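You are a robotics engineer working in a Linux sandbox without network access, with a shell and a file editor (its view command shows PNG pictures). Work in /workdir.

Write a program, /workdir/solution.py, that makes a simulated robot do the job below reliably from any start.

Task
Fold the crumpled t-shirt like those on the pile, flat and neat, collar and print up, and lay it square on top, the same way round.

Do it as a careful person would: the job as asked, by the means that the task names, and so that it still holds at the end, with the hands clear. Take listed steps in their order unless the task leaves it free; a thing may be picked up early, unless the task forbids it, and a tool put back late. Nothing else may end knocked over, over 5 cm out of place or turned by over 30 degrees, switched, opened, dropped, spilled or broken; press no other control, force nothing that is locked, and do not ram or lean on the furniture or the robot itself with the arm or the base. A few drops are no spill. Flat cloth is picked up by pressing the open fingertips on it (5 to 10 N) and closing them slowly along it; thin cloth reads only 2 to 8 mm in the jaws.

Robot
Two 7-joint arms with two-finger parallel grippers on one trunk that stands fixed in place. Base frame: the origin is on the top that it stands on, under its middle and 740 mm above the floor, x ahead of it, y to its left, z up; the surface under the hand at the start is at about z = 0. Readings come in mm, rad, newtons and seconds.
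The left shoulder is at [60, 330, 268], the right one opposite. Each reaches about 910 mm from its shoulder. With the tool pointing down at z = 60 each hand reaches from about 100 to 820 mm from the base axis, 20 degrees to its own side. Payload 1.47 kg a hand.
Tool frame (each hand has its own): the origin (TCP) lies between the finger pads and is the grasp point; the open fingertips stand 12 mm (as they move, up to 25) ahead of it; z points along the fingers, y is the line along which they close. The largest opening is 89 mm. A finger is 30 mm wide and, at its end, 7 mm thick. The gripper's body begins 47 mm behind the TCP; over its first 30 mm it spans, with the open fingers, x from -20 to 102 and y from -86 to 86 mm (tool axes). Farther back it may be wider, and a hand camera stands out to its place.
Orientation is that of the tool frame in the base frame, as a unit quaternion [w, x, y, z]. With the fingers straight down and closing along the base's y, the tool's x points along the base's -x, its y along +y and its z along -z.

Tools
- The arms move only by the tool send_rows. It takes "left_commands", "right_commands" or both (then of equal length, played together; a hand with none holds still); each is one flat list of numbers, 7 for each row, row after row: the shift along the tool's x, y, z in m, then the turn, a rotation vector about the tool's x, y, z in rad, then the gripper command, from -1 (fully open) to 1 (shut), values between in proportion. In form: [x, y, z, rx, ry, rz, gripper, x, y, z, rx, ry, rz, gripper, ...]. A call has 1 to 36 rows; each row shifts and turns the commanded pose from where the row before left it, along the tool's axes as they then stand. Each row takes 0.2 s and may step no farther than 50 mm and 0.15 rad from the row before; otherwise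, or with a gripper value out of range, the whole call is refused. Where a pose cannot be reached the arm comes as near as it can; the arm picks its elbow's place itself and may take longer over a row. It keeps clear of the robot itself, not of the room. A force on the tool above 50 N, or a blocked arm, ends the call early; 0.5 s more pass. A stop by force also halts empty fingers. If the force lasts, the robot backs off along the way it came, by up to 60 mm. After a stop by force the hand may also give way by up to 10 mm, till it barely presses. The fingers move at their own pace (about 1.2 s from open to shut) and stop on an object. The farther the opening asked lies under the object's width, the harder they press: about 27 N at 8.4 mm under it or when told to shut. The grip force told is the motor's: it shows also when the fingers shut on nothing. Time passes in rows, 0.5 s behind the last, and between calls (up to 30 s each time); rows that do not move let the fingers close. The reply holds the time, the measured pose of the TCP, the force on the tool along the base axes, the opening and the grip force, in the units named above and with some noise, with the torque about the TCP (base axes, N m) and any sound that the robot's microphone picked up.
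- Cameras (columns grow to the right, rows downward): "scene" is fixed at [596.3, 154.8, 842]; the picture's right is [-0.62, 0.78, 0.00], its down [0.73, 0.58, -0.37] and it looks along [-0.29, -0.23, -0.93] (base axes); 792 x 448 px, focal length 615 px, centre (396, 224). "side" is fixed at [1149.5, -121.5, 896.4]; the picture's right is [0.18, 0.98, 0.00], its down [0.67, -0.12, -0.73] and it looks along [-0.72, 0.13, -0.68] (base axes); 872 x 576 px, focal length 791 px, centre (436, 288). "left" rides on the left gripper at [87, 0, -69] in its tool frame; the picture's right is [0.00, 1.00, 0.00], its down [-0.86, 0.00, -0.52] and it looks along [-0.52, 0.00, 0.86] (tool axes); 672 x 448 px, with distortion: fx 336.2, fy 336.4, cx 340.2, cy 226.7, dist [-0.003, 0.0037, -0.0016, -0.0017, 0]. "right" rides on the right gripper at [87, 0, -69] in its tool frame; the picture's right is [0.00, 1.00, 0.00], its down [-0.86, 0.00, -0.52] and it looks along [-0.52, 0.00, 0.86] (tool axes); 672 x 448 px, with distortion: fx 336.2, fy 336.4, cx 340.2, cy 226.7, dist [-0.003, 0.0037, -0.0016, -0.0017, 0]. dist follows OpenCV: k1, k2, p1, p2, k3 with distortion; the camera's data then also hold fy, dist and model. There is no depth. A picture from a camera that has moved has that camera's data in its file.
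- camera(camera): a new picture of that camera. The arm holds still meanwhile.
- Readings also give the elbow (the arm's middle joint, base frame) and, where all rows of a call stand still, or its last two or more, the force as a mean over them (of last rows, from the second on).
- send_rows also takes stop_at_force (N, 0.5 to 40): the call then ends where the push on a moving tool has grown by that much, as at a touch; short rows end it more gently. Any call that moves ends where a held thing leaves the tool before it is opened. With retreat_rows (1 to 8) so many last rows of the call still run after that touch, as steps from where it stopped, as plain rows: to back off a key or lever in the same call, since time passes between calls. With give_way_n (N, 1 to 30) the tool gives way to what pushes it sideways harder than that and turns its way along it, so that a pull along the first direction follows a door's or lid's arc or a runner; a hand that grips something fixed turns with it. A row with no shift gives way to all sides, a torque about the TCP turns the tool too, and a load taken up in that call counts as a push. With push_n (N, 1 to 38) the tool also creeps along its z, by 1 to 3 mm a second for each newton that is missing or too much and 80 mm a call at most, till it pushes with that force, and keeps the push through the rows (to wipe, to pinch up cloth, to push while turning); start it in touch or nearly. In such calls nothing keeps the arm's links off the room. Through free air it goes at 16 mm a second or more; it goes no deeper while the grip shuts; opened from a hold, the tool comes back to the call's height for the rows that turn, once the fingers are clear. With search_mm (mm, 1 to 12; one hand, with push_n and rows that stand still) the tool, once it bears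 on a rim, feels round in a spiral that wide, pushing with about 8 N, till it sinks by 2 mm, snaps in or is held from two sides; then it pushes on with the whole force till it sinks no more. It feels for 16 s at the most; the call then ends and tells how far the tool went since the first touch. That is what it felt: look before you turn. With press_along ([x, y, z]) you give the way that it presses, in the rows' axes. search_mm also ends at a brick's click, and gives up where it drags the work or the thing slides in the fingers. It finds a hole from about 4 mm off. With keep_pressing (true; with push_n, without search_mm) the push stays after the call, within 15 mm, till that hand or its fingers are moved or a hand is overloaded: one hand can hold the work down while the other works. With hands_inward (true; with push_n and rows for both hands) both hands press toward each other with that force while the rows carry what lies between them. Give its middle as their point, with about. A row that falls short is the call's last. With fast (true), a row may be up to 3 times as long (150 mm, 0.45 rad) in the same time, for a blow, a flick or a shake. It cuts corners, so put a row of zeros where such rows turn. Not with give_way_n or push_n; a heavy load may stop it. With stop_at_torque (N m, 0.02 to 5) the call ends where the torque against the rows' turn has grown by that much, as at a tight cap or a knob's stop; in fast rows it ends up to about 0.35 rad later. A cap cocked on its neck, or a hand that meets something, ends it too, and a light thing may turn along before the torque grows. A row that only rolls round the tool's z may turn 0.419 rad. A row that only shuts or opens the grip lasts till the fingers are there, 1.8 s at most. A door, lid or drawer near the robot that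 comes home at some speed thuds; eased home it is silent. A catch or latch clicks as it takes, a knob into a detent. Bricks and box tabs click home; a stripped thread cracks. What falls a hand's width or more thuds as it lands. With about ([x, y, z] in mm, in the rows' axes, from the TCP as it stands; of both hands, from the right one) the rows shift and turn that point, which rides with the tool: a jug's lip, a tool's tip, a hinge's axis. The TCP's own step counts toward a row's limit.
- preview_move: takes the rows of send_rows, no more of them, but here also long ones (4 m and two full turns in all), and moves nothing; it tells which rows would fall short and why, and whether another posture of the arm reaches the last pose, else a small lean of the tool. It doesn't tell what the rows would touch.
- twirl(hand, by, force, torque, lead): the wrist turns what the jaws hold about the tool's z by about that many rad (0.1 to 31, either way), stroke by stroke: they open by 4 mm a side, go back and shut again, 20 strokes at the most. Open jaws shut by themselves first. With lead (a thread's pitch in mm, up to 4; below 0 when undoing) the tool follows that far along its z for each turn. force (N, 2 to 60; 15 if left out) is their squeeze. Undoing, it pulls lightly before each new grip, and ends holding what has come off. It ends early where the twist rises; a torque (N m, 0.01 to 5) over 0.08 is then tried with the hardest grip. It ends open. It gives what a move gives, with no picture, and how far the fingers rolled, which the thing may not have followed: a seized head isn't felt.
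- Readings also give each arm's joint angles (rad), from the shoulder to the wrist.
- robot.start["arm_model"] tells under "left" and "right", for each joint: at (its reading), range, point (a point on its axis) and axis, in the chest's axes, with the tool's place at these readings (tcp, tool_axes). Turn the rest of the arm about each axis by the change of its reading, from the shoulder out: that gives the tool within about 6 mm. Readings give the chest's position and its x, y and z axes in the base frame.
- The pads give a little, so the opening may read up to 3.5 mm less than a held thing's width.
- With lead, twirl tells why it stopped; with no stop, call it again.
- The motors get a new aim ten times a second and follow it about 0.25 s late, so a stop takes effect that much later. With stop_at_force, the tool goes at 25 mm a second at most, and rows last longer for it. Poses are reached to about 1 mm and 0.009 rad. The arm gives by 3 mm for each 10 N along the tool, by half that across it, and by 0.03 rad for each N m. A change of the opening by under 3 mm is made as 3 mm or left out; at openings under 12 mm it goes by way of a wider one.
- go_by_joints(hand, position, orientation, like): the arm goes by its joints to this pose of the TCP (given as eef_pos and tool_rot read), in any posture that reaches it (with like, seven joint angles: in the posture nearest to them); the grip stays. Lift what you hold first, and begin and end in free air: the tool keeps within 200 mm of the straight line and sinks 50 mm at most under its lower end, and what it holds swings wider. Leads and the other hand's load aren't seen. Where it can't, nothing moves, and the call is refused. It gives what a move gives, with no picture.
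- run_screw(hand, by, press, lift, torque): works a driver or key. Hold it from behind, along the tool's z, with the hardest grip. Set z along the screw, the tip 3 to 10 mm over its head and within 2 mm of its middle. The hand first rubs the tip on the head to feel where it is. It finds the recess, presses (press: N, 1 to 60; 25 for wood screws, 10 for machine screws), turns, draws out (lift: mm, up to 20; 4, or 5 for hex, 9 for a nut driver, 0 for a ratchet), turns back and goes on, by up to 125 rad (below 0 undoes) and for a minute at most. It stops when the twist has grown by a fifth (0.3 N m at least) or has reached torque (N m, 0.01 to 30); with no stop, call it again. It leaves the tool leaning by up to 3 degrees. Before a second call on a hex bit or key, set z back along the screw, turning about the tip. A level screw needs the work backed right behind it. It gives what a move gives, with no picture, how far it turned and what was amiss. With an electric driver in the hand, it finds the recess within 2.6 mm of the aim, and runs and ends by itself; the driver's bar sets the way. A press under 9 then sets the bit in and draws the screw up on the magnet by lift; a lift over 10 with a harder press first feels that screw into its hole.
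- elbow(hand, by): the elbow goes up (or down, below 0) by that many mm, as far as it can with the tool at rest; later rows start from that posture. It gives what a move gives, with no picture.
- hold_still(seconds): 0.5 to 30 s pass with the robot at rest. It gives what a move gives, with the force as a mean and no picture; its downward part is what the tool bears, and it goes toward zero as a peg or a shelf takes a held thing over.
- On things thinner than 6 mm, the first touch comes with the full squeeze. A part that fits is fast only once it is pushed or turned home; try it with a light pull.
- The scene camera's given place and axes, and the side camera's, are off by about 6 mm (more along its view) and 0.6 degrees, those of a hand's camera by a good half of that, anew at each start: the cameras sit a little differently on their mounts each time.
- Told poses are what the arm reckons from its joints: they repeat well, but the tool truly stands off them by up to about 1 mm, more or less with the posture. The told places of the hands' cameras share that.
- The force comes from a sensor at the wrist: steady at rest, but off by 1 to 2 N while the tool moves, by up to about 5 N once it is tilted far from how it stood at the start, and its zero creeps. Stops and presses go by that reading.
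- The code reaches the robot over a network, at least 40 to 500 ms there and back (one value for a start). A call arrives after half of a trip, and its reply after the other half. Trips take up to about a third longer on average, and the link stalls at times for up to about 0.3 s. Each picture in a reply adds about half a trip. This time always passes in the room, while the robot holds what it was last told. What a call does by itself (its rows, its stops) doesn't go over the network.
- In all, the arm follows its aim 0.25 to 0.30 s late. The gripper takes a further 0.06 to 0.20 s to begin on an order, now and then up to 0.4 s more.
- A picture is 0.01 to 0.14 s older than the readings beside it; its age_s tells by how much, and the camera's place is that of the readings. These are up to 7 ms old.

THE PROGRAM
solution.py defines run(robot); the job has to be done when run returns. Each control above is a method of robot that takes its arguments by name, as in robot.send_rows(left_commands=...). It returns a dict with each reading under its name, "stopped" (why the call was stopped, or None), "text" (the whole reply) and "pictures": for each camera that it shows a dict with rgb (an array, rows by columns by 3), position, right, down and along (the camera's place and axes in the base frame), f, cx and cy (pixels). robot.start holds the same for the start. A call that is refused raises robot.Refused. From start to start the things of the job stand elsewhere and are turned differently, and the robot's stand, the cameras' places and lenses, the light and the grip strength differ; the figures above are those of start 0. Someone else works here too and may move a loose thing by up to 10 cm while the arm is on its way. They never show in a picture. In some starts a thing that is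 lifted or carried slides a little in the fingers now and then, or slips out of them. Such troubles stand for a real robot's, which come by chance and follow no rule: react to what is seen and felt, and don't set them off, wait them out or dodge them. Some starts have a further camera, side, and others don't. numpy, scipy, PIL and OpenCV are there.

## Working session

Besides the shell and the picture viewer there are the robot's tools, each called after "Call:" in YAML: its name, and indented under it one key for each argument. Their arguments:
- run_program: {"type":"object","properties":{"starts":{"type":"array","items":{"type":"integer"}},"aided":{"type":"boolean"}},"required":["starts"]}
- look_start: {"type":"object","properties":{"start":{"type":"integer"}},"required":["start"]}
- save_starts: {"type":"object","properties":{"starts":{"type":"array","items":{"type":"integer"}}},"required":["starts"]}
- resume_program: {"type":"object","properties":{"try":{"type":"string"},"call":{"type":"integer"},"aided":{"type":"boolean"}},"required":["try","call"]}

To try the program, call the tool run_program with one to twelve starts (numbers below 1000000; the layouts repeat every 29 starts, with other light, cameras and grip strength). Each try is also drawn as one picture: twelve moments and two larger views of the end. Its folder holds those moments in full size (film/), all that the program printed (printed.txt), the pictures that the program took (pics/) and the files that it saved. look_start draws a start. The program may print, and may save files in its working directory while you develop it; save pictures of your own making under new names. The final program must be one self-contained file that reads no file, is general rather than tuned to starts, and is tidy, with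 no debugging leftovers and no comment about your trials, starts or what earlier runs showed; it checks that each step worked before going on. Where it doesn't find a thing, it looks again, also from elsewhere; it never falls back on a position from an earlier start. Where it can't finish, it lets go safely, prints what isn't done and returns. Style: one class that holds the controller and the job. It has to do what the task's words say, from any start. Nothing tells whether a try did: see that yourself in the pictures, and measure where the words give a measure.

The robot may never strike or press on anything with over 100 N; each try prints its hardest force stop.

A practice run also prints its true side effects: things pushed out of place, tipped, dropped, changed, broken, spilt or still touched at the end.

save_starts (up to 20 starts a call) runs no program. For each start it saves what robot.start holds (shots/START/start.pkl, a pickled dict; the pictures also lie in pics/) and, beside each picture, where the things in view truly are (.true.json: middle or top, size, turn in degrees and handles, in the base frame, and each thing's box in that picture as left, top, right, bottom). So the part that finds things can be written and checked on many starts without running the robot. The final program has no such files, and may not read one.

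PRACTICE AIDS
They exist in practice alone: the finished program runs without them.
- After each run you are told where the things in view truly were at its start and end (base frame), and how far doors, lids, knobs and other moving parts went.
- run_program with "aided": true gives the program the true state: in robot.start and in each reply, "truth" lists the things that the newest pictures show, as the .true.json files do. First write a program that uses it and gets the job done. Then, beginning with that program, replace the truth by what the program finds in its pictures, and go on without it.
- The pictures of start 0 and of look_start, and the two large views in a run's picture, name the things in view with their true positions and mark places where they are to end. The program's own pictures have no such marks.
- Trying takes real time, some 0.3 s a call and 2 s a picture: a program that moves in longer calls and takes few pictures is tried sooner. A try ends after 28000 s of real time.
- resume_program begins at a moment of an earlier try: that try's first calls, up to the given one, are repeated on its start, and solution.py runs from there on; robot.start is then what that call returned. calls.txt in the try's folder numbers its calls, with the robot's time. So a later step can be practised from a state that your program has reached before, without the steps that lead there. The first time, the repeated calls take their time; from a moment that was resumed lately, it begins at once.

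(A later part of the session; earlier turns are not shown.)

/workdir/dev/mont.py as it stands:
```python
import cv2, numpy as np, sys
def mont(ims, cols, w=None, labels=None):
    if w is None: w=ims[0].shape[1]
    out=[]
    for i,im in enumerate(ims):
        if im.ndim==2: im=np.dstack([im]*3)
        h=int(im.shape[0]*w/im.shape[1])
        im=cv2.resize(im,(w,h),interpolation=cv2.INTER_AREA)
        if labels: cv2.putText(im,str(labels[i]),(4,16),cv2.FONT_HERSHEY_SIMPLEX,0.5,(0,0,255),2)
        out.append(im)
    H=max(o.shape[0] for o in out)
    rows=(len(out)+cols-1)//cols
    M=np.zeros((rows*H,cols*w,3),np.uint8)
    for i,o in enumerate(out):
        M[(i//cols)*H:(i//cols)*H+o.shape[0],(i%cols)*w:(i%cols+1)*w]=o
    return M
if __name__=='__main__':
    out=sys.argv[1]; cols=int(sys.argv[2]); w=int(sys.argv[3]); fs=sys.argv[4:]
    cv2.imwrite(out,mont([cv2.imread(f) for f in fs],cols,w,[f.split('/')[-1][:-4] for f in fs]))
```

Call:
run_program:
  starts: [0,29,17,23,13,25,26]
  aided: true

```text
start 0: the program ran to its end; ended at 133 s after 50 calls; force stops 0; side effects: none; picture: runs/006_start0/film.png
truly, at the start (base frame, mm): blue work t-shirt middle [550.0, 38.0, 37.0], its own corners (two of the hem, then the upper outer ends) [[642.0, 92.0, 2.0], [561.0, 6.0, 2.0], [657.0, -63.0, 1.0], [590.0, 100.0, 1.0]], the middle of its top edge [458.0, -79.0, 2.0], 14% lying open; folded blue t-shirt middle [494.0, 420.0, 29.0], turned 92.0 degrees
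truly, at the end (base frame, mm): blue work t-shirt middle [389.0, 9.0, 12.0], its own corners (two of the hem, then the upper outer ends) [[275.0, -351.0, 2.0], [226.0, 8.0, 15.0], [592.0, 190.0, 1.0], [427.0, 72.0, 1.0]], the middle of its top edge [296.0, 220.0, 2.0], 41% lying open
, 0)}
[38] move t=105.6 wall=749 stop=None pics=[] | l [612.7, 197.5, 36.4] w=44.8 F=[0.0, 0.0, 1.0] | r [444.7, 52.5, 36.0] w=44.8 F=[-0.2, 0.0, 0.0]
      q [0.03, 0.59, 0.22, 1.82, -0.19, 0.75, 1.93] [0.43, 0.55, 0.37, 1.94, -0.3, 0.71, 2.56]
[39] still t=110.5 wall=802 stop=None pics=[] | l [613.3, 196.5, 31.3] w=6.1 F=[-1.3, -0.3, 6.7] | r [448.0, 54.3, 27.7] w=2.4 F=[0.8, 0.1, 7.0]
      q [0.04, 0.6, 0.22, 1.82, -0.18, 0.73, 1.92] [0.45, 0.56, 0.36, 1.94, -0.32, 0.68, 2.57]
[40] move t=113.0 wall=833 stop=None pics=[] | l [613.1, 196.7, 126.4] w=6.1 F=[-0.5, 0.3, -0.6] | r [447.1, 52.9, 122.8] w=2.4 F=[-0.2, 0.2, -0.3]
      q [0.03, 0.44, 0.24, 1.77, -0.13, 0.94, 1.89] [0.41, 0.39, 0.41, 1.88, -0.19, 0.9, 2.48]
[41] cam left [[443.0, 24.0, 100.0], [622.0, 209.0, 85.0], [358.0, 214.0, 1.0], [427.0, 166.0, 19.0]] [567.0, 223.0, 131.0] 0.19
[42] cam right [[443.0, 24.0, 100.0], [622.0, 209.0, 86.0], [358.0, 214.0, 1.0], [427.0, 167.0, 19.0]] [567.0, 223.0, 131.0] 0.19
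[43] move t=119.0 wall=906 stop=None pics=[] | l [676.1, 162.1, 581.1] w=5.1 F=[0.2, -15.1, -1.1] | r [677.4, -320.9, 580.9] w=2.4 F=[-0.3, 14.4, -0.4]
      q [0.07, 0.2, 0.23, 1.1, -0.04, 1.12, 1.84] [-0.06, 0.19, 0.08, 1.05, -0.0, 1.24, 1.57]
[44] cam side [[698.0, -332.0, 555.0], [710.0, 158.0, 563.0], [582.0, 193.0, 131.0], [682.0, 102.0, 277.0]] [654.0, 188.0, 507.0] 0.16
[45] move t=124.2 wall=961 stop=None pics=[] | l [270.9, 175.6, 37.5] w=3.5 F=[0.9, -16.8, 7.1] | r [265.1, -341.2, 31.4] w=2.4 F=[0.3, 18.0, 3.3]
      q [0.14, -0.16, 0.52, 2.82, 0.13, 0.66, 2.14] [-0.15, -0.11, 0.1, 2.82, 0.02, 0.85, 1.53]
[46] still t=126.8 wall=986 stop=None pics=[] | l [270.7, 176.0, 37.8] w=49.6 F=[-0.2, 0.0, 0.1] | r [264.9, -341.8, 32.0] w=50.9 F=[-0.5, 0.4, 2.2]
      q [0.14, -0.17, 0.52, 2.82, 0.14, 0.66, 2.14] [-0.15, -0.12, 0.09, 2.82, 0.02, 0.85, 1.52]
[47] move t=131.5 wall=1000 stop=None pics=[] | l [453.5, 51.8, 606.2] w=88.3 F=[0.5, -1.0, -0.5] | r [399.4, -413.7, 498.7] w=88.8 F=[-0.1, 0.1, -0.2]
      q [0.4, -0.09, 0.28, 1.2, -0.16, 1.54, 0.29] [0.3, -0.8, -0.32, 2.06, -0.26, 1.31, 0.01]
[48] cam left [[275.0, -351.0, 2.0], [226.0, 8.0, 15.0], [592.0, 190.0, 1.0], [427.0, 72.0, 1.0]] [296.0, 220.0, 2.0] 0.41
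[49] cam right [[275.0, -351.0, 2.0], [226.0, 8.0, 15.0], [592.0, 190.0, 1.0], [427.0, 72.0, 1.0]] [296.0, 220.0, 2.0] 0.41
[50] cam side [[275.0, -351.0, 2.0], [226.0, 8.0, 15.0], [592.0, 190.0, 1.0], [427.0, 72.0, 1.0]] [296.0, 220.0, 2.0] 0.41
Sun Dec 27 09:26:45 2026

start 29: the program ran to its end; ended at 110 s after 50 calls; force stops 0; side effects: none; picture: runs/006_start29/film.png
truly, at the start (base frame, mm): blue work t-shirt middle [550.0, 38.0, 37.0], its own corners (two of the hem, then the upper outer ends) [[642.0, 92.0, 2.0], [561.0, 6.0, 2.0], [657.0, -63.0, 1.0], [590.0, 100.0, 1.0]], the middle of its top edge [458.0, -79.0, 2.0], 14% lying open
truly, at the end (base frame, mm): blue work t-shirt middle [547.0, 234.0, 36.0], its own corners (two of the hem, then the upper outer ends) [[573.0, 77.0, 2.0], [468.0, 178.0, 26.0], [336.0, 245.0, 1.0], [489.0, 87.0, 3.0]], the middle of its top edge [581.0, 361.0, 50.0], 20% lying open
29.9 F=[2.6, -5.5, -3.0]
    ! right hand out of reach, approached as far as the arm can: row 14 (row 14: the arm would meet the other arm; short by 34.0 mm and 0.087 rad)
      q [-0.14, 0.09, 0.64, 2.19, -0.1, 0.84, 2.02] [0.46, 0.48, 0.25, 1.61, -0.2, 1.06, 2.17]
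[39] still t=91.8 wall=605 stop=None pics=[] | l [478.9, 108.8, 124.4] w=0.0 F=[-1.7, 4.3, 1.1] | r [535.8, 26.3, 132.0] w=0.0 F=[1.4, -4.4, -0.6]
      q [-0.12, 0.16, 0.62, 2.21, -0.16, 0.78, 2.06] [0.46, 0.51, 0.24, 1.65, -0.2, 0.99, 2.18]
[40] move t=93.9 wall=607 stop=None pics=[] | l [480.2, 107.0, 224.7] w=0.0 F=[-3.3, 7.2, 0.7] | r [536.7, 25.9, 232.0] w=0.0 F=[3.2, -7.1, -0.9]
      q [-1.03, 0.3, 1.64, 2.06, -0.37, 1.09, 2.22] [0.46, 0.43, 0.25, 1.48, -0.16, 1.24, 2.15]
[41] cam left [[573.0, 77.0, 2.0], [468.0, 178.0, 26.0], [336.0, 245.0, 1.0], [489.0, 87.0, 3.0]] [581.0, 361.0, 50.0] 0.2
[42] cam right [[573.0, 77.0, 2.0], [468.0, 178.0, 26.0], [336.0, 245.0, 1.0], [489.0, 87.0, 3.0]] [581.0, 361.0, 50.0] 0.2
[43] move t=98.4 wall=615 stop=None pics=[] | l [682.7, 162.4, 580.6] w=0.0 F=[0.1, -0.2, -0.2] | r [677.8, -323.2, 589.2] w=0.0 F=[-0.3, -0.3, 0.0]
      q [-0.49, 0.46, 1.25, 0.98, -0.69, 1.28, 2.09] [0.04, 0.2, -0.02, 1.03, -0.01, 1.24, 1.56]
[44] cam side [[573.0, 77.0, 2.0], [468.0, 178.0, 26.0], [336.0, 245.0, 1.0], [489.0, 87.0, 3.0]] [581.0, 361.0, 50.0] 0.2
[45] move t=103.4 wall=621 stop=None pics=[] | l [259.6, 176.9, 31.6] w=0.0 F=[-0.1, -0.3, 0.5] | r [259.2, -335.3, 32.3] w=0.0 F=[-0.1, -0.3, 0.0]
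      q [-1.43, 0.29, 2.0, 2.82, -0.44, 0.7, 2.55] [0.0, -0.13, -0.03, 2.83, -0.01, 0.86, 1.55]
[46] still t=105.1 wall=623 stop=None pics=[] | l [259.7, 176.8, 31.7] w=49.9 F=[-0.1, -0.2, 0.2] | r [259.0, -334.9, 32.7] w=49.3 F=[-0.8, 0.1, 1.5]
      q [-1.43, 0.29, 1.99, 2.82, -0.44, 0.71, 2.54] [0.0, -0.14, -0.03, 2.83, -0.0, 0.86, 1.55]
[47] move t=109.5 wall=627 stop=None pics=[] | l [449.1, 59.4, 620.6] w=88.9 F=[-0.2, 0.1, 0.2] | r [401.4, -420.7, 500.2] w=88.9 F=[0.0, -0.1, 0.2]
      q [-0.89, 0.35, 2.11, 1.15, -0.7, 1.7, 0.57] [0.43, -0.82, -0.39, 2.05, -0.33, 1.33, 0.07]
[48] cam left [[573.0, 77.0, 2.0], [468.0, 178.0, 26.0], [336.0, 245.0, 1.0], [489.0, 87.0, 3.0]] [581.0, 361.0, 50.0] 0.2
[49] cam right [[573.0, 77.0, 2.0], [468.0, 178.0, 26.0], [336.0, 245.0, 1.0], [489.0, 87.0, 3.0]] [581.0, 361.0, 50.0] 0.2
[50] cam side [[573.0, 77.0, 2.0], [468.0, 178.0, 26.0], [336.0, 245.0, 1.0], [489.0, 87.0, 3.0]] [581.0, 361.0, 50.0] 0.2
Sun Dec 27 09:20:32 2026

start 17: the program ran to its end; ended at 127 s after 50 calls; force stops 0; side effects: none; picture: runs/006_start17/film.png
truly, at the start (base frame, mm): blue work t-shirt middle [554.0, 35.0, 37.0], its own corners (two of the hem, then the upper outer ends) [[628.0, 112.0, 2.0], [573.0, 6.0, 2.0], [684.0, -33.0, 1.0], [575.0, 106.0, 1.0]], the middle of its top edge [497.0, -103.0, 2.0], 14% lying open; folded blue t-shirt middle [497.0, 332.0, 29.0], turned 97.0 degrees; folded blue t-shirt middle [492.0, 332.0, 9.0], turned 94.0 degrees
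truly, at the end (base frame, mm): blue work t-shirt middle [384.0, -151.0, 9.0], its own corners (two of the hem, then the upper outer ends) [[692.0, -309.0, 9.0], [674.0, 129.0, 5.0], [265.0, 101.0, 16.0], [221.0, -394.0, 24.0]], the middle of its top edge [336.0, -223.0, 6.0], 66% lying open
p=None pics=[] | l [640.1, 234.1, 60.0] w=65.6 F=[-2.5, -2.6, 35.4] | r [577.7, 101.2, 36.4] w=59.6 F=[0.0, -0.2, 0.9]
      q [0.14, 0.58, 0.03, 1.76, -0.01, 0.78, 1.74] [0.54, 0.95, 0.24, 1.19, -0.22, 1.02, 2.37]
[39] still t=106.9 wall=998 stop=None pics=[] | l [631.8, 237.6, 68.6] w=8.8 F=[-1.2, -0.5, 7.3] | r [579.6, 102.2, 33.0] w=9.2 F=[0.1, -1.3, 6.5]
      q [0.14, 0.55, 0.02, 1.77, -0.01, 0.82, 1.74] [0.55, 0.95, 0.23, 1.2, -0.22, 1.0, 2.37]
[40] move t=108.3 wall=1019 stop=None pics=[] | l [629.6, 237.6, 164.6] w=8.4 F=[-0.1, 0.3, -0.3] | r [577.7, 101.7, 127.3] w=8.8 F=[-0.5, -0.1, 0.1]
      q [0.15, 0.41, 0.01, 1.68, -0.01, 1.05, 1.74] [0.55, 0.84, 0.24, 1.12, -0.18, 1.2, 2.35]
[41] cam left [[344.0, 74.0, 13.0], [276.0, 120.0, 59.0], [632.0, 243.0, 134.0], [580.0, 100.0, 110.0]] [690.0, 146.0, 46.0] 0.21
[42] cam right [[344.0, 74.0, 13.0], [276.0, 120.0, 59.0], [632.0, 243.0, 134.0], [580.0, 100.0, 109.0]] [689.0, 148.0, 44.0] 0.21
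[43] move t=114.1 wall=1090 stop=None pics=[] | l [681.1, 125.2, 579.8] w=7.6 F=[-3.2, -2.6, -0.3] | r [682.0, -382.4, 582.4] w=8.0 F=[0.0, 2.1, -0.8]
      q [0.28, 0.23, 0.05, 1.09, -0.02, 1.06, 1.9] [-0.06, 0.18, -0.03, 1.09, 0.0, 1.18, 1.48]
[44] cam side [[701.0, -311.0, 42.0], [667.0, 135.0, 106.0], [706.0, 122.0, 556.0], [696.0, -385.0, 570.0]] [738.0, -209.0, 503.0] 0.11
[45] move t=118.9 wall=1165 stop=None pics=[] | l [261.7, 123.1, 33.7] w=6.8 F=[1.1, -1.8, 4.1] | r [263.5, -386.6, 36.3] w=7.6 F=[2.4, 1.8, 11.0]
      q [0.49, -0.11, 0.32, 2.81, 0.06, 0.53, 2.33] [-0.21, -0.15, -0.07, 2.83, -0.01, 0.84, 1.31]
[46] still t=122.1 wall=1202 stop=None pics=[] | l [262.0, 122.2, 35.9] w=50.4 F=[0.4, 0.0, 0.2] | r [264.0, -386.9, 38.4] w=49.6 F=[-0.6, -0.8, 1.1]
      q [0.49, -0.12, 0.32, 2.82, 0.08, 0.52, 2.33] [-0.21, -0.16, -0.08, 2.83, 0.0, 0.84, 1.29]
[47] move t=126.4 wall=1221 stop=None pics=[] | l [455.9, 53.9, 611.6] w=88.8 F=[-2.1, 0.1, 0.1] | r [404.1, -411.1, 491.4] w=88.8 F=[-0.1, -0.3, 0.0]
      q [0.65, -0.08, 0.04, 1.18, -0.17, 1.54, 0.3] [0.27, -0.78, -0.31, 2.08, -0.22, 1.28, -0.02]
[48] cam left [[692.0, -309.0, 9.0], [674.0, 129.0, 5.0], [265.0, 101.0, 16.0], [221.0, -394.0, 24.0]] [336.0, -223.0, 6.0] 0.66
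[49] cam right [[692.0, -309.0, 9.0], [674.0, 129.0, 5.0], [265.0, 101.0, 16.0], [221.0, -394.0, 24.0]] [336.0, -223.0, 6.0] 0.66
[50] cam side [[692.0, -309.0, 9.0], [674.0, 129.0, 5.0], [265.0, 101.0, 16.0], [221.0, -394.0, 24.0]] [336.0, -223.0, 6.0] 0.66
Sun Dec 27 09:30:52 2026

start 23: the program ran to its end; ended at 124 s after 50 calls; force stops 0; side effects: none; picture: runs/006_start23/film.png
truly, at the start (base frame, mm): blue work t-shirt middle [535.0, -49.0, 37.0], its own corners (two of the hem, then the upper outer ends) [[628.0, 4.0, 2.0], [546.0, -82.0, 2.0], [642.0, -150.0, 1.0], [575.0, 13.0, 1.0]], the middle of its top edge [443.0, -166.0, 2.0], 14% lying open; folded blue t-shirt middle [482.0, 412.0, 29.0], turned 79.0 degrees; folded blue t-shirt middle [479.0, 420.0, 9.0], turned 77.0 degrees
truly, at the end (base frame, mm): blue work t-shirt middle [446.0, -62.0, 14.0], its own corners (two of the hem, then the upper outer ends) [[263.0, -355.0, 5.0], [532.0, -179.0, 4.0], [271.0, 180.0, 20.0], [645.0, -163.0, 6.0]], the middle of its top edge [548.0, 146.0, 7.0], 42% lying open
1 wall=819 stop=None pics=[] | l [744.7, 282.0, 36.0] w=88.4 F=[0.0, -0.2, -0.4] | r [290.8, 106.7, 35.9] w=88.4 F=[0.2, 0.2, 0.3]
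      q [-0.02, 1.0, 0.15, 1.1, -0.14, 1.06, 1.71] [0.46, 0.48, 0.63, 2.13, -0.45, 0.67, 2.97]
[39] still t=105.2 wall=945 stop=None pics=[] | l [747.6, 281.4, 28.5] w=6.5 F=[-0.1, 0.1, 7.0] | r [292.3, 108.5, 28.7] w=3.6 F=[-1.0, -1.2, 7.2]
      q [-0.01, 1.01, 0.14, 1.09, -0.14, 1.03, 1.71] [0.48, 0.5, 0.61, 2.12, -0.46, 0.65, 2.98]
[40] move t=106.5 wall=960 stop=None pics=[] | l [746.1, 281.3, 122.5] w=6.5 F=[-0.4, -0.1, 0.0] | r [291.6, 106.9, 125.2] w=3.2 F=[-0.4, -0.3, 0.3]
      q [-0.0, 0.91, 0.14, 1.0, -0.12, 1.24, 1.7] [0.45, 0.26, 0.66, 2.09, -0.22, 0.86, 2.81]
[41] cam left [[296.0, 89.0, 90.0], [265.0, 191.0, 65.0], [749.0, 276.0, 93.0], [259.0, 150.0, 12.0]] [571.0, 145.0, 2.0] 0.22
[42] cam right [[296.0, 89.0, 91.0], [265.0, 191.0, 65.0], [749.0, 276.0, 93.0], [259.0, 150.0, 11.0]] [571.0, 145.0, 2.0] 0.22
[43] move t=112.5 wall=1016 stop=None pics=[] | l [680.3, 175.5, 579.0] w=5.9 F=[0.2, -1.3, -1.2] | r [679.6, -334.5, 580.6] w=3.2 F=[0.1, 0.6, -0.4]
      q [0.11, 0.19, 0.16, 1.11, -0.04, 1.1, 1.83] [-0.09, 0.2, 0.11, 1.05, -0.03, 1.23, 1.58]
[44] cam side [[704.0, -351.0, 552.0], [610.0, -187.0, 192.0], [701.0, 165.0, 560.0], [591.0, -170.0, 106.0]] [712.0, 124.0, 273.0] 0.19
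[45] move t=117.1 wall=1055 stop=None pics=[] | l [257.9, 175.9, 34.2] w=5.9 F=[0.4, 0.2, 2.0] | r [261.8, -335.8, 31.3] w=3.2 F=[-0.2, -0.1, 0.7]
      q [0.21, -0.16, 0.48, 2.83, 0.13, 0.67, 2.14] [-0.15, -0.12, 0.13, 2.82, 0.02, 0.86, 1.53]
[46] still t=118.7 wall=1066 stop=None pics=[] | l [258.1, 176.0, 34.2] w=49.7 F=[-0.2, -0.2, 1.0] | r [261.7, -335.7, 31.8] w=50.4 F=[-0.2, -0.2, 2.5]
      q [0.21, -0.16, 0.48, 2.83, 0.13, 0.67, 2.14] [-0.15, -0.12, 0.13, 2.82, 0.02, 0.86, 1.53]
[47] move t=123.0 wall=1080 stop=None pics=[] | l [451.4, 57.4, 618.3] w=88.7 F=[-0.1, -0.8, -0.5] | r [400.0, -419.5, 499.4] w=88.4 F=[0.2, 0.2, 0.3]
      q [0.48, -0.1, 0.19, 1.18, -0.14, 1.54, 0.28] [0.3, -0.79, -0.34, 2.06, -0.24, 1.3, -0.01]
[48] cam left [[263.0, -355.0, 5.0], [532.0, -179.0, 4.0], [271.0, 180.0, 20.0], [645.0, -163.0, 6.0]] [548.0, 146.0, 7.0] 0.42
[49] cam right [[263.0, -355.0, 5.0], [532.0, -179.0, 4.0], [271.0, 180.0, 20.0], [645.0, -163.0, 6.0]] [548.0, 146.0, 7.0] 0.42
[50] cam side [[263.0, -355.0, 5.0], [532.0, -179.0, 4.0], [271.0, 180.0, 20.0], [645.0, -163.0, 6.0]] [548.0, 146.0, 7.0] 0.42
Sun Dec 27 09:28:06 2026

start 13: the program ran to its end; ended at 123 s after 50 calls; force stops 0; side effects: none; picture: runs/006_start13/film.png
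truly, at the start (base frame, mm): blue work t-shirt middle [485.0, 84.0, 37.0], its own corners (two of the hem, then the upper outer ends) [[562.0, 159.0, 2.0], [503.0, 56.0, 2.0], [613.0, 13.0, 1.0], [509.0, 155.0, 1.0]], the middle of its top edge [424.0, -51.0, 2.0], 14% lying open; folded blue t-shirt middle [416.0, 470.0, 29.0], turned 78.0 degrees; folded blue t-shirt middle [414.0, 477.0, 9.0], turned 76.0 degrees
truly, at the end (base frame, mm): blue work t-shirt middle [535.0, 240.0, 34.0], its own corners (two of the hem, then the upper outer ends) [[530.0, 64.0, 2.0], [470.0, 182.0, 26.0], [341.0, 245.0, 6.0], [500.0, 110.0, 11.0]], the middle of its top edge [559.0, 363.0, 47.0], 19% lying open
.07 rad)
      q [-0.18, 0.06, 0.63, 2.22, -0.04, 0.83, 1.93] [0.44, 0.4, 0.27, 1.76, -0.17, 0.99, 2.21]
[39] still t=103.8 wall=739 stop=None pics=[] | l [481.4, 131.8, 117.6] w=0.0 F=[-1.1, 12.1, 0.3] | r [506.9, 22.1, 114.6] w=0.0 F=[1.4, -12.1, -0.4]
      q [-0.16, 0.15, 0.61, 2.25, -0.13, 0.75, 2.0] [0.45, 0.44, 0.26, 1.81, -0.19, 0.88, 2.22]
[40] move t=105.2 wall=742 stop=None pics=[] | l [484.1, 129.7, 204.6] w=0.0 F=[-2.8, 16.3, 9.1] | r [508.1, 20.4, 207.6] w=0.0 F=[2.8, -16.5, -9.2]
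    ! left hand out of reach, approached as far as the arm can: row 3 (row 3: the arm would meet the other arm; short by 19.0 mm and 0.0 rad)
      q [-0.17, -0.02, 0.6, 2.14, 0.02, 0.96, 1.89] [0.46, 0.35, 0.26, 1.67, -0.15, 1.13, 2.18]
[41] cam left [[530.0, 64.0, 2.0], [470.0, 182.0, 26.0], [341.0, 245.0, 6.0], [500.0, 110.0, 11.0]] [559.0, 363.0, 47.0] 0.19
[42] cam right [[530.0, 64.0, 2.0], [470.0, 182.0, 26.0], [341.0, 245.0, 6.0], [500.0, 110.0, 11.0]] [559.0, 363.0, 47.0] 0.19
[43] move t=110.4 wall=750 stop=None pics=[] | l [681.5, 163.8, 576.3] w=0.0 F=[-0.3, -0.1, -0.3] | r [676.2, -295.6, 596.2] w=0.0 F=[0.7, 0.6, -1.7]
      q [-0.14, 0.28, 0.58, 1.02, -0.3, 1.19, 1.92] [0.07, 0.17, -0.0, 1.07, -0.04, 1.2, 1.62]
[44] cam side [[530.0, 64.0, 2.0], [470.0, 182.0, 26.0], [341.0, 245.0, 6.0], [500.0, 110.0, 11.0]] [559.0, 363.0, 47.0] 0.19
[45] move t=115.8 wall=757 stop=None pics=[] | l [261.0, 195.4, 30.6] w=0.0 F=[-0.3, 0.0, 0.0] | r [257.8, -314.1, 32.4] w=0.0 F=[0.4, 0.0, 0.8]
      q [-0.14, -0.15, 0.78, 2.81, 0.16, 0.72, 2.05] [0.05, -0.13, 0.03, 2.83, 0.0, 0.86, 1.65]
[46] still t=117.6 wall=758 stop=None pics=[] | l [261.5, 195.3, 31.0] w=49.7 F=[-0.9, 0.2, 1.3] | r [258.5, -314.1, 33.8] w=50.1 F=[-0.5, -0.3, 2.3]
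      q [-0.14, -0.15, 0.78, 2.81, 0.16, 0.73, 2.05] [0.05, -0.13, 0.03, 2.83, 0.01, 0.87, 1.65]
[47] move t=122.1 wall=763 stop=None pics=[] | l [452.4, 61.9, 618.9] w=88.8 F=[-0.1, 0.0, 0.0] | r [400.7, -422.1, 499.1] w=88.8 F=[0.9, 0.8, -1.2]
      q [0.23, -0.12, 0.39, 1.2, -0.09, 1.53, 0.25] [0.46, -0.84, -0.4, 2.05, -0.36, 1.33, 0.09]
[48] cam left [[530.0, 64.0, 2.0], [470.0, 182.0, 26.0], [341.0, 245.0, 6.0], [500.0, 110.0, 11.0]] [559.0, 363.0, 47.0] 0.19
[49] cam right [[530.0, 64.0, 2.0], [470.0, 182.0, 26.0], [341.0, 245.0, 6.0], [500.0, 110.0, 11.0]] [559.0, 363.0, 47.0] 0.19
[50] cam side [[530.0, 64.0, 2.0], [470.0, 182.0, 26.0], [341.0, 245.0, 6.0], [500.0, 110.0, 11.0]] [559.0, 363.0, 47.0] 0.19
Sun Dec 27 09:22:49 2026

start 25: the program ran to its end; ended at 135 s after 50 calls; force stops 2, the hardest at 72 N; side effects: none; picture: runs/006_start25/film.png
truly, at the start (base frame, mm): blue work t-shirt middle [546.0, -119.0, 37.0], its own corners (two of the hem, then the upper outer ends) [[650.0, -96.0, 2.0], [546.0, -153.0, 2.0], [617.0, -247.0, 1.0], [603.0, -71.0, 1.0]], the middle of its top edge [423.0, -201.0, 2.0], 14% lying open; folded blue t-shirt middle [497.0, 311.0, 29.0], turned 83.0 degrees; folded blue t-shirt middle [493.0, 323.0, 9.0], turned 81.0 degrees
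truly, at the end (base frame, mm): blue work t-shirt middle [490.0, -33.0, 13.0], its own corners (two of the hem, then the upper outer ends) [[296.0, -82.0, 49.0], [359.0, -18.0, 4.0], [616.0, 61.0, 1.0], [674.0, -174.0, 34.0]], the middle of its top edge [691.0, 47.0, 8.0], 50% lying open
    q [0.11, 0.45, 0.45, 2.11, -0.31, 0.64, 2.35] [0.44, 0.65, 0.16, 1.71, -0.14, 0.79, 2.25]
[39] still t=113.8 wall=1073 stop=None pics=[] | l [488.0, 66.1, 36.5] w=1.9 F=[1.9, -0.2, 3.4] | r [554.3, -2.0, 26.6] w=2.4 F=[0.2, 0.3, 3.9]
      q [0.11, 0.45, 0.45, 2.11, -0.31, 0.64, 2.34] [0.45, 0.67, 0.16, 1.71, -0.14, 0.77, 2.25]
[40] move t=115.3 wall=1088 stop=None pics=[] | l [486.3, 66.4, 134.2] w=1.9 F=[0.0, 0.2, -0.8] | r [552.3, -2.6, 122.3] w=1.9 F=[0.1, -0.5, -0.7]
      q [0.06, 0.25, 0.52, 2.06, -0.14, 0.88, 2.23] [0.44, 0.52, 0.17, 1.66, -0.1, 0.98, 2.22]
[41] cam left [[548.0, -11.0, 95.0], [500.0, 68.0, 16.0], [246.0, 64.0, 1.0], [296.0, 23.0, 1.0]] [385.0, 201.0, 60.0] 0.19
[42] cam right [[548.0, -11.0, 94.0], [500.0, 68.0, 16.0], [246.0, 64.0, 1.0], [296.0, 23.0, 1.0]] [385.0, 201.0, 60.0] 0.19
[43] move t=121.6 wall=1139 stop=None pics=[] | l [675.2, 109.1, 582.6] w=1.9 F=[0.5, -15.5, -0.2] | r [679.3, -369.8, 583.0] w=1.9 F=[0.0, 15.1, -0.3]
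      q [0.03, 0.24, 0.41, 1.08, -0.13, 1.06, 1.95] [0.0, 0.16, -0.09, 1.12, 0.04, 1.16, 1.46]
[44] cam side [[705.0, -342.0, 560.0], [651.0, -37.0, 394.0], [614.0, 64.0, 114.0], [749.0, -159.0, 115.0]] [662.0, 37.0, 78.0] 0.15
[45] move t=127.3 wall=1185 stop=None pics=[] | l [268.6, 119.0, 37.8] w=1.9 F=[-0.4, -25.8, 0.6] | r [258.4, -388.8, 30.3] w=1.9 F=[1.4, 26.9, 0.3]
      q [0.14, -0.13, 0.69, 2.8, 0.19, 0.53, 2.24] [-0.09, -0.13, -0.21, 2.83, -0.03, 0.82, 1.33]
[46] still t=129.0 wall=1200 stop=stopped in row 1 (left hand): the force on the tool passed its limit at 50 N (the readings are from after the stop); the commanded pose is now the measured one pics=[] | l [269.3, 119.0, 37.6] w=26.4 F=[0.1, 0.7, -0.7] | r [257.0, -384.5, 30.8] w=38.9 F=[-2.2, 0.0, 3.3]
      q [0.14, -0.13, 0.68, 2.8, 0.19, 0.52, 2.23] [-0.09, -0.14, -0.21, 2.84, -0.01, 0.83, 1.31]
[47] move t=133.5 wall=1218 stop=None pics=[] | l [450.3, 57.1, 618.7] w=88.3 F=[0.4, -0.2, 0.2] | r [401.7, -419.9, 498.8] w=88.8 F=[0.0, -0.5, 0.4]
      q [0.38, -0.1, 0.28, 1.17, -0.14, 1.56, 0.28] [0.37, -0.81, -0.37, 2.06, -0.3, 1.31, 0.04]
[48] cam left [[296.0, -82.0, 49.0], [359.0, -18.0, 4.0], [616.0, 61.0, 1.0], [674.0, -174.0, 34.0]] [691.0, 47.0, 8.0] 0.5
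[49] cam right [[296.0, -82.0, 49.0], [359.0, -18.0, 4.0], [616.0, 61.0, 1.0], [674.0, -174.0, 34.0]] [691.0, 47.0, 8.0] 0.5
[50] cam side [[296.0, -82.0, 49.0], [359.0, -18.0, 4.0], [616.0, 61.0, 1.0], [674.0, -174.0, 34.0]] [691.0, 47.0, 8.0] 0.5
Sun Dec 27 09:30:26 2026

start 26: the program ran to its end; ended at 23 s after 25 calls; force stops 0; side effects: none; picture: runs/006_start26/film.png
truly, at the start (base frame, mm): blue work t-shirt middle [550.0, -45.0, 37.0], its own corners (two of the hem, then the upper outer ends) [[650.0, -9.0, 2.0], [554.0, -79.0, 2.0], [637.0, -163.0, 1.0], [600.0, 9.0, 1.0]], the middle of its top edge [438.0, -143.0, 2.0], 14% lying open; folded blue t-shirt middle [406.0, 343.0, 29.0], turned 84.0 degrees; folded blue t-shirt middle [401.0, 357.0, 9.0], turned 82.0 degrees
truly, at the end (base frame, mm): blue work t-shirt middle [550.0, -45.0, 37.0], its own corners (two of the hem, then the upper outer ends) [[650.0, -9.0, 2.0], [554.0, -79.0, 2.0], [637.0, -163.0, 1.0], [600.0, 9.0, 1.0]], the middle of its top edge [438.0, -143.0, 2.0], 14% lying open; folded blue t-shirt middle [406.0, 343.0, 29.0], turned 84.0 degrees; folded blue t-shirt middle [401.0, 357.0, 9.0], turned 82.0 degrees
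3, -0.2, 0.01, 2.34, 0.0, 1.0, -0.0]
0 60 0 right hand would fall short: row 6, 7 (row 6: joint 4 at its end (1 is at the shoulder); short by 20.0 mm and 0.0 rad; another posture of the arm reaches the last pose)
0 60 -20 every row is in reach
0 60 -40 every row is in reach
[4] goto t=12.0 wall=14 stop=None pics=[] | l [350.7, 329.7, 400.0] w=88.7 F=[0.2, -0.2, -0.2] | r [461.1, -330.2, 200.1] w=88.7 F=[0.4, 0.1, 0.2]
      q [0.9, -0.75, -0.52, 2.06, -0.35, 1.75, -2.7] [-0.06, -0.19, 0.05, 2.33, 0.02, 1.01, 1.56]
90 0 0 right hand would fall short: row 7 (row 7: the arm would meet the robot's body; short by 25.0 mm and 0.0 rad; no clear posture reaches the last pose from here; it does with the tool turned by [-0.367, 0.367, 0.0] rad about the base axes)
90 0 -20 every row is in reach
90 0 -40 every row is in reach
[5] goto t=14.4 wall=19 stop=None pics=[] | l [350.5, 329.9, 400.0] w=88.7 F=[0.0, -0.2, -0.2] | r [260.0, 16.6, 199.7] w=88.7 F=[-0.4, 0.1, 0.3]
      q [0.9, -0.75, -0.52, 2.06, -0.35, 1.75, -2.7] [0.96, -0.2, 0.08, 2.34, 0.01, 1.0, 1.56]
90 60 0 right hand would fall short: row 6, 7 (row 6: the arm would meet the robot's body; short by 30.0 mm and 0.0 rad; no clear posture reaches the last pose from here; it does with the tool turned by [-0.506, -0.14, 0.0] rad about the base axes)
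90 60 -20 every row is in reach
90 60 -40 every row is in reach
[6] goto t=19.9 wall=28 stop=None pics=[] | l [350.7, 329.8, 400.0] w=88.7 F=[0.2, -0.2, -0.2] | r [460.1, -330.5, 200.2] w=88.7 F=[-0.3, 0.0, 0.0]
      q [0.9, -0.75, -0.52, 2.06, -0.35, 1.75, -2.7] [0.13, -0.2, -0.13, 2.34, -0.03, 1.0, -1.54]
-90 0 0 right hand would fall short: row 7 (row 7: the arm would meet the robot's body; short by 25.0 mm and 0.0 rad; no clear posture reaches the last pose from here; it does with the tool turned by [0.0, 0.524, 0.0] rad about the base axes)
-90 0 -20 every row is in reach
-90 0 -40 every row is in reach
[7] goto t=22.5 wall=33 stop=None pics=[] | l [350.6, 329.9, 400.0] w=88.7 F=[0.2, -0.1, -0.2] | r [259.5, 16.9, 200.0] w=88.7 F=[0.1, -0.1, 0.1]
      q [0.9, -0.75, -0.52, 2.06, -0.35, 1.75, -2.7] [1.08, -0.2, -0.03, 2.34, -0.01, 1.0, -1.56]
-90 60 0 right hand would fall short: row 6, 7 (row 6: joint 4 at its end (1 is at the shoulder); short by 20.0 mm and 0.0 rad; no clear posture reaches the last pose from here; it does with the tool turned by [-0.454, 0.262, 0.0] rad about the base axes)
-90 60 -20 every row is in reach
-90 60 -40 every row is in reach
```

```bash
cd /workdir/runs; for s in 0 29 17 23 13 25; do echo == $s; grep -v '^      q' 006_start$s/printed.txt | sed -n '/^target/,$p' | grep 'target\|next\|still\|cam side\|stop=st\|!' | sed 's/wall=[0-9]* //; s/stop=None pics=\[\] //; s/\.0,/,/g; s/\.0\]/]/g' | cut -c1-150 | head -14; done; python3 - <<'EOF'
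import sys,glob; sys.path.insert(0,'/workdir/dev')
from mont import *
ims=[];lab=[]
for s in (0,29,17,23,13,25):
    fs=sorted(glob.glob(f'/workdir/runs/006_start{s}/pics/*.png'))
    fs=[f for f in fs if 'side' in f or 'left' in f]
    sel=[fs[i] for i in (6,8,10,11,14,15)]
    ims+=[cv2.imread(f) for f in sel]; lab+=[f'{s} '+f.split('/')[-1][:-4] for f in sel]
cv2.imwrite('/workdir/dev/m.png',mont(ims,6,320,lab))
EOF
```

```text
== 0
target 2 [424. -47. 554.]
[10] still t=31.7 | l [423.9, -47.4, 554.4] w=3.5 F=[1, -0.5, -0.7] | r [439.6, -15, 969.6] w=4.8 F=[0, -0.1, -1.1]
[11] still t=34.0 | l [424.1, -47, 554.5] w=3.5 F=[1, -0.4, -0.3] | r [439.7, -14.2, 969.7] w=88.8 F=[0.2, 0, 0.2]
[15] cam side [[393, -1, 254], [422, -84, 480], [439, -18, 952], [450, 47, 341]] [412, -69, 683] 0.07
target 0 [393.  -1. 272.]
    ! right hand out of reach, approached as far as the arm can: row 2 (row 2: the arm would meet the robot's body; short by 30.0 mm and 0.035 rad)
[17] still t=45.0 | l [439.8, -21.3, 970.4] w=3.5 F=[1.1, -0.4, -1.8] | r [300.2, -285.7, 348.9] w=0.0 F=[-0.3, -0.1, 0.3]
[20] cam side [[437, 29, 2], [626, 200, 5], [657, 251, 477], [415, 177, 20]] [637, 228, 154] 0.15
[22] cam side [[437, 28, 2], [624, 202, 3], [344, 249, 56], [414, 178, 18]] [556, 230, 100] 0.19
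[23] still t=62.6 | l [342.5, 265.2, 49.1] w=88.8 F=[-0.4, 0.2, 0] | r [340.7, -426.7, 49.8] w=0.0 F=[-0.3, 0.1, 0]
next 1 [624. 202.   3.]
[27] still t=80.8 | l [609.4, 204.7, 32.1] w=8.3 F=[-1.2, 0.1, 7.1] | r [340.7, -426.7, 49.9] w=0.0 F=[-0.4, 0.2, 0.1]
[29] move t=83.0 stop=stopped in row 4 (left hand): the held thing left the tool; the commanded pose is now the measured one pics=[] | l [609.8, 205, 
[31] cam side [[437, 29, 2], [636, 204, 2], [355, 229, 1], [419, 175, 20]] [575, 229, 82] 0.2
== 29
target 2 [452. -61. 554.]
[10] still t=26.1 | l [449.8, -62.1, 553.8] w=2.4 F=[0.4, -0.6, 0.2] | r [438.2, -20.4, 969.4] w=6.8 F=[-0.2, -0.1, -1.3]
[11] still t=28.2 | l [449.8, -62, 553.6] w=2.4 F=[0.2, -0.5, 0.3] | r [437.8, -20.8, 969.6] w=88.9 F=[0.1, 0, 0.2]
[15] cam side [[525, -71, 254], [376, -27, 471], [443, -23, 952], [440, -41, 342]] [383, 51, 674] 0.08
target 0 [525. -71. 272.]
    ! right hand out of reach, approached as far as the arm can: row 2 (row 2: the arm would meet the robot's body; short by 24.0 mm and 0.052 rad)
[17] still t=39.9 | l [439.7, -21.1, 970.8] w=2.4 F=[0.3, -0.6, -1.3] | r [321.8, -290.9, 344.9] w=0.0 F=[-0.4, -0.2, -0.1]
[20] cam side [[573, 77, 2], [469, 167, 31], [660, 249, 472], [496, 82, 12]] [577, 343, 158] 0.14
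[22] cam side [[573, 77, 2], [467, 167, 23], [342, 246, 49], [496, 82, 12]] [564, 355, 48] 0.19
[23] still t=54.3 | l [340.4, 263.9, 48.7] w=88.9 F=[-0.7, -0.3, -0.1] | r [339.7, -426.5, 49.9] w=0.0 F=[-0.3, 0.1, 0.1]
next 3 [495.  86.  12.]
[27] still t=67.9 | l [485.9, 85.6, 26.8] w=0.0 F=[1.3, -0.3, 6.3] | r [339.7, -426.5, 50] w=0.0 F=[-0.3, 0.2, 0]
[31] cam side [[573, 77, 2], [468, 178, 26], [336, 245, 1], [489, 87, 3]] [581, 361, 50] 0.2
[33] still t=80.5 | l [262.2, 176.2, 29.5] w=49.3 F=[-0.1, 0, -0.2] | r [259.3, -335.3, 33.2] w=49.9 F=[-0.9, -0.1, 1.4]
== 17
target 2 [431. -62. 566.]
[10] still t=29.0 | l [431.3, -62, 565.2] w=2.4 F=[-5.3, -1.7, 1] | r [438.8, -15.1, 969.9] w=6.4 F=[0.2, 0.3, -1.3]
[11] still t=31.1 | l [431.2, -62, 565] w=2.4 F=[-5.3, -1.7, 0.9] | r [438.4, -15.5, 970.1] w=88.8 F=[0.4, 0.3, 0]
[15] cam side [[459, -53, 249], [424, -68, 467], [444, -22, 954], [438, -6, 333]] [441, 78, 666] 0.07
target 0 [459. -53. 267.]
    ! right hand out of reach, approached as far as the arm can: row 2 (row 2: the arm would meet the robot's body; short by 26.0 mm and 0.035 rad)
[17] still t=40.9 | l [442.7, -20.1, 970.4] w=2.4 F=[-5.5, -1.9, -0.4] | r [310.5, -290.3, 346.9] w=0.0 F=[0.3, 0.1, -0.2]
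[20] cam side [[520, 24, 1], [558, 57, 63], [659, 201, 471], [472, 60, 15]] [567, 270, 152] 0.14
[22] cam side [[520, 24, 1], [568, 55, 56], [350, 196, 67], [471, 60, 14]] [570, 285, 61] 0.17
[23] still t=56.4 | l [350.9, 210.3, 67.7] w=88.8 F=[0.5, 0.3, 0.4] | r [340.2, -477, 50.6] w=0.0 F=[-0.1, 0, 0]
next 1 [570.  56.  56.]
[27] still t=69.8 | l [556.4, 54.4, 39.8] w=14.0 F=[-0.5, 0, 8.2] | r [340.2, -477, 50.7] w=0.0 F=[0, -0.1, -0.2]
[31] cam side [[720, 77, 520], [678, 129, 588], [632, 236, 49], [728, 112, 176]] [700, 161, 78] 0.08
[33] still t=83.5 | l [266.5, 120.3, 44.2] w=50.0 F=[0, 0, 0.8] | r [260.9, -383.3, 31.9] w=49.6 F=[-0.5, -0.3, 1.5]
== 23
target 2 [430. -73. 565.]
[10] still t=27.4 | l [430.2, -72.7, 566.2] w=2.3 F=[-0.7, -3.9, -1.2] | r [441.5, -18.3, 969.4] w=5.2 F=[-0.1, 0, -1.4]
[11] still t=29.4 | l [430.2, -72.7, 566] w=2.3 F=[-0.6, -4.2, -0.9] | r [441.3, -18.5, 969.7] w=88.7 F=[-0.3, -0.2, 0]
[15] cam side [[476, -58, 256], [387, -46, 472], [440, -22, 950], [442, -18, 332]] [430, 87, 670] 0.06
target 0 [476. -58. 274.]
    ! right hand out of reach, approached as far as the arm can: row 2 (row 2: the arm would meet the robot's body; short by 24.0 mm and 0.035 rad)
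[17] still t=41.1 | l [440.5, -20.9, 970.6] w=2.3 F=[-0.8, -3.9, -2.7] | r [313.1, -291.2, 346.9] w=0.0 F=[-0.1, -0.2, -0.4]
[20] cam side [[533, 67, 2], [500, 133, 41], [659, 247, 475], [486, 116, 1]] [565, 347, 160] 0.15
[22] cam side [[533, 67, 2], [516, 130, 32], [342, 244, 53], [486, 116, 1]] [575, 358, 61] 0.16
[23] still t=55.4 | l [340.3, 264.6, 48.9] w=88.7 F=[-0.2, 0, 0.3] | r [339.6, -423.5, 50.9] w=0.0 F=[-0.3, -0.3, 0.2]
next 1 [517. 130.  32.]
[27] still t=72.4 | l [504.5, 129.3, 34.9] w=12.8 F=[1.2, -0.1, 7] | r [339.6, -423.6, 51] w=0.0 F=[-0.3, -0.3, 0.2]
[31] cam side [[712, 97, 535], [681, 166, 587], [684, 280, 51], [701, 149, 549]] [646, 139, 207] 0.08
[33] still t=86.0 | l [265.4, 171.4, 39.9] w=50.4 F=[-1.1, 0.2, 1.9] | r [261.3, -332.4, 31.9] w=49.7 F=[-0.6, 0.1, 1.9]
== 13
target 2 [426. -67. 558.]
[10] still t=32.3 | l [426.6, -66, 558.7] w=4.0 F=[-0.3, 0.2, 0.1] | r [437.7, -17.9, 969.9] w=5.2 F=[2.3, -0.1, -2.9]
[11] still t=34.3 | l [426.7, -65.9, 558.5] w=4.0 F=[-0.6, 0, -0.2] | r [437.8, -17.6, 969.7] w=88.8 F=[2.4, 0.2, -1.5]
[15] cam side [[501, -43, 274], [410, -100, 494], [437, -16, 954], [462, -26, 349]] [375, 7, 688] 0.07
target 0 [501. -43. 292.]
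    ! right hand out of reach, approached as far as the arm can: row 2 (row 2: the arm would meet the robot's body; short by 27.0 mm and 0.052 rad)
[17] still t=45.3 | l [439.4, -19.3, 970.3] w=4.0 F=[-0.6, -0.2, -1.5] | r [317.5, -288.2, 352.8] w=0.0 F=[1.4, 0.4, -1.3]
[20] cam side [[549, 66, 2], [476, 181, 32], [655, 270, 478], [519, 108, 18]] [533, 334, 163] 0.14
[22] cam side [[549, 66, 2], [480, 180, 31], [340, 267, 60], [518, 109, 18]] [557, 365, 47] 0.19
[23] still t=62.5 | l [341.2, 282.8, 50.2] w=88.8 F=[0.1, -0.3, 0] | r [340.8, -404.4, 49.7] w=0.0 F=[-0.2, 0.3, 0.2]
next 3 [518. 109.  19.]
[27] still t=76.3 | l [508.7, 110.2, 32.6] w=0.0 F=[1.8, 0.1, 9.6] | r [340.8, -404.4, 49.7] w=0.0 F=[0.1, 0.4, 0.2]
[31] cam side [[530, 64, 2], [470, 182, 26], [341, 245, 6], [500, 110, 11]] [559, 363, 47] 0.19
[33] still t=90.3 | l [258, 196.2, 33.5] w=49.7 F=[-0.2, -0.1, -0.1] | r [259.6, -313, 33.1] w=49.7 F=[-0.7, -0.1, 2.1]
== 25
target 2 [468. -42. 559.]
[10] still t=31.8 | l [467.4, -41.6, 558.8] w=3.6 F=[-0.9, 1.1, 0.8] | r [441.1, -22, 970.3] w=6.0 F=[0.3, -1.3, -0.6]
[11] still t=34.1 | l [467.4, -41.5, 558.6] w=4.0 F=[-1.3, 1, 1.3] | r [441.1, -21.8, 970.5] w=88.8 F=[0.6, -1.5, 0.9]
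[15] cam side [[481, -67, 257], [499, 19, 485], [438, -18, 952], [437, -38, 342]] [396, 65, 692] 0.07
target 0 [481. -67. 275.]
    ! right hand out of reach, approached as far as the arm can: row 2 (row 2: the arm would meet the robot's body; short by 38.0 mm and 0.07 rad)
[17] still t=45.9 | l [439.4, -19.5, 970] w=4.0 F=[-1.5, 1.4, -0.2] | r [314.1, -292.3, 348.3] w=0.0 F=[0.1, -1, 0.6]
[20] cam side [[558, 15, 3], [517, 146, 32], [656, 200, 476], [507, 31, 7]] [535, 259, 162] 0.15
[21] move t=60.2 stop=stopped in row 15 (left hand): the force on the tool passed its limit at 72 N (the readings are from after the stop); the comman
[22] cam side [[558, 15, 3], [513, 144, 32], [348, 196, 73], [507, 31, 6]] [537, 299, 59] 0.21
[23] still t=63.1 | l [348.9, 212, 66.5] w=88.8 F=[0.1, 0.2, 0.1] | r [339.7, -475.2, 53.3] w=0.0 F=[0, -0.1, 0]
next 1 [514. 143.  32.]
[27] still t=77.1 | l [498.8, 142.1, 38.8] w=7.2 F=[0.5, -0.8, 3.9] | r [339.8, -475.2, 53.4] w=0.0 F=[0, 0, 0.1]
[31] cam side [[647, 82, 108], [740, 84, 307], [665, 43, 510], [668, 23, 498]] [657, 194, 432] 0.08
```

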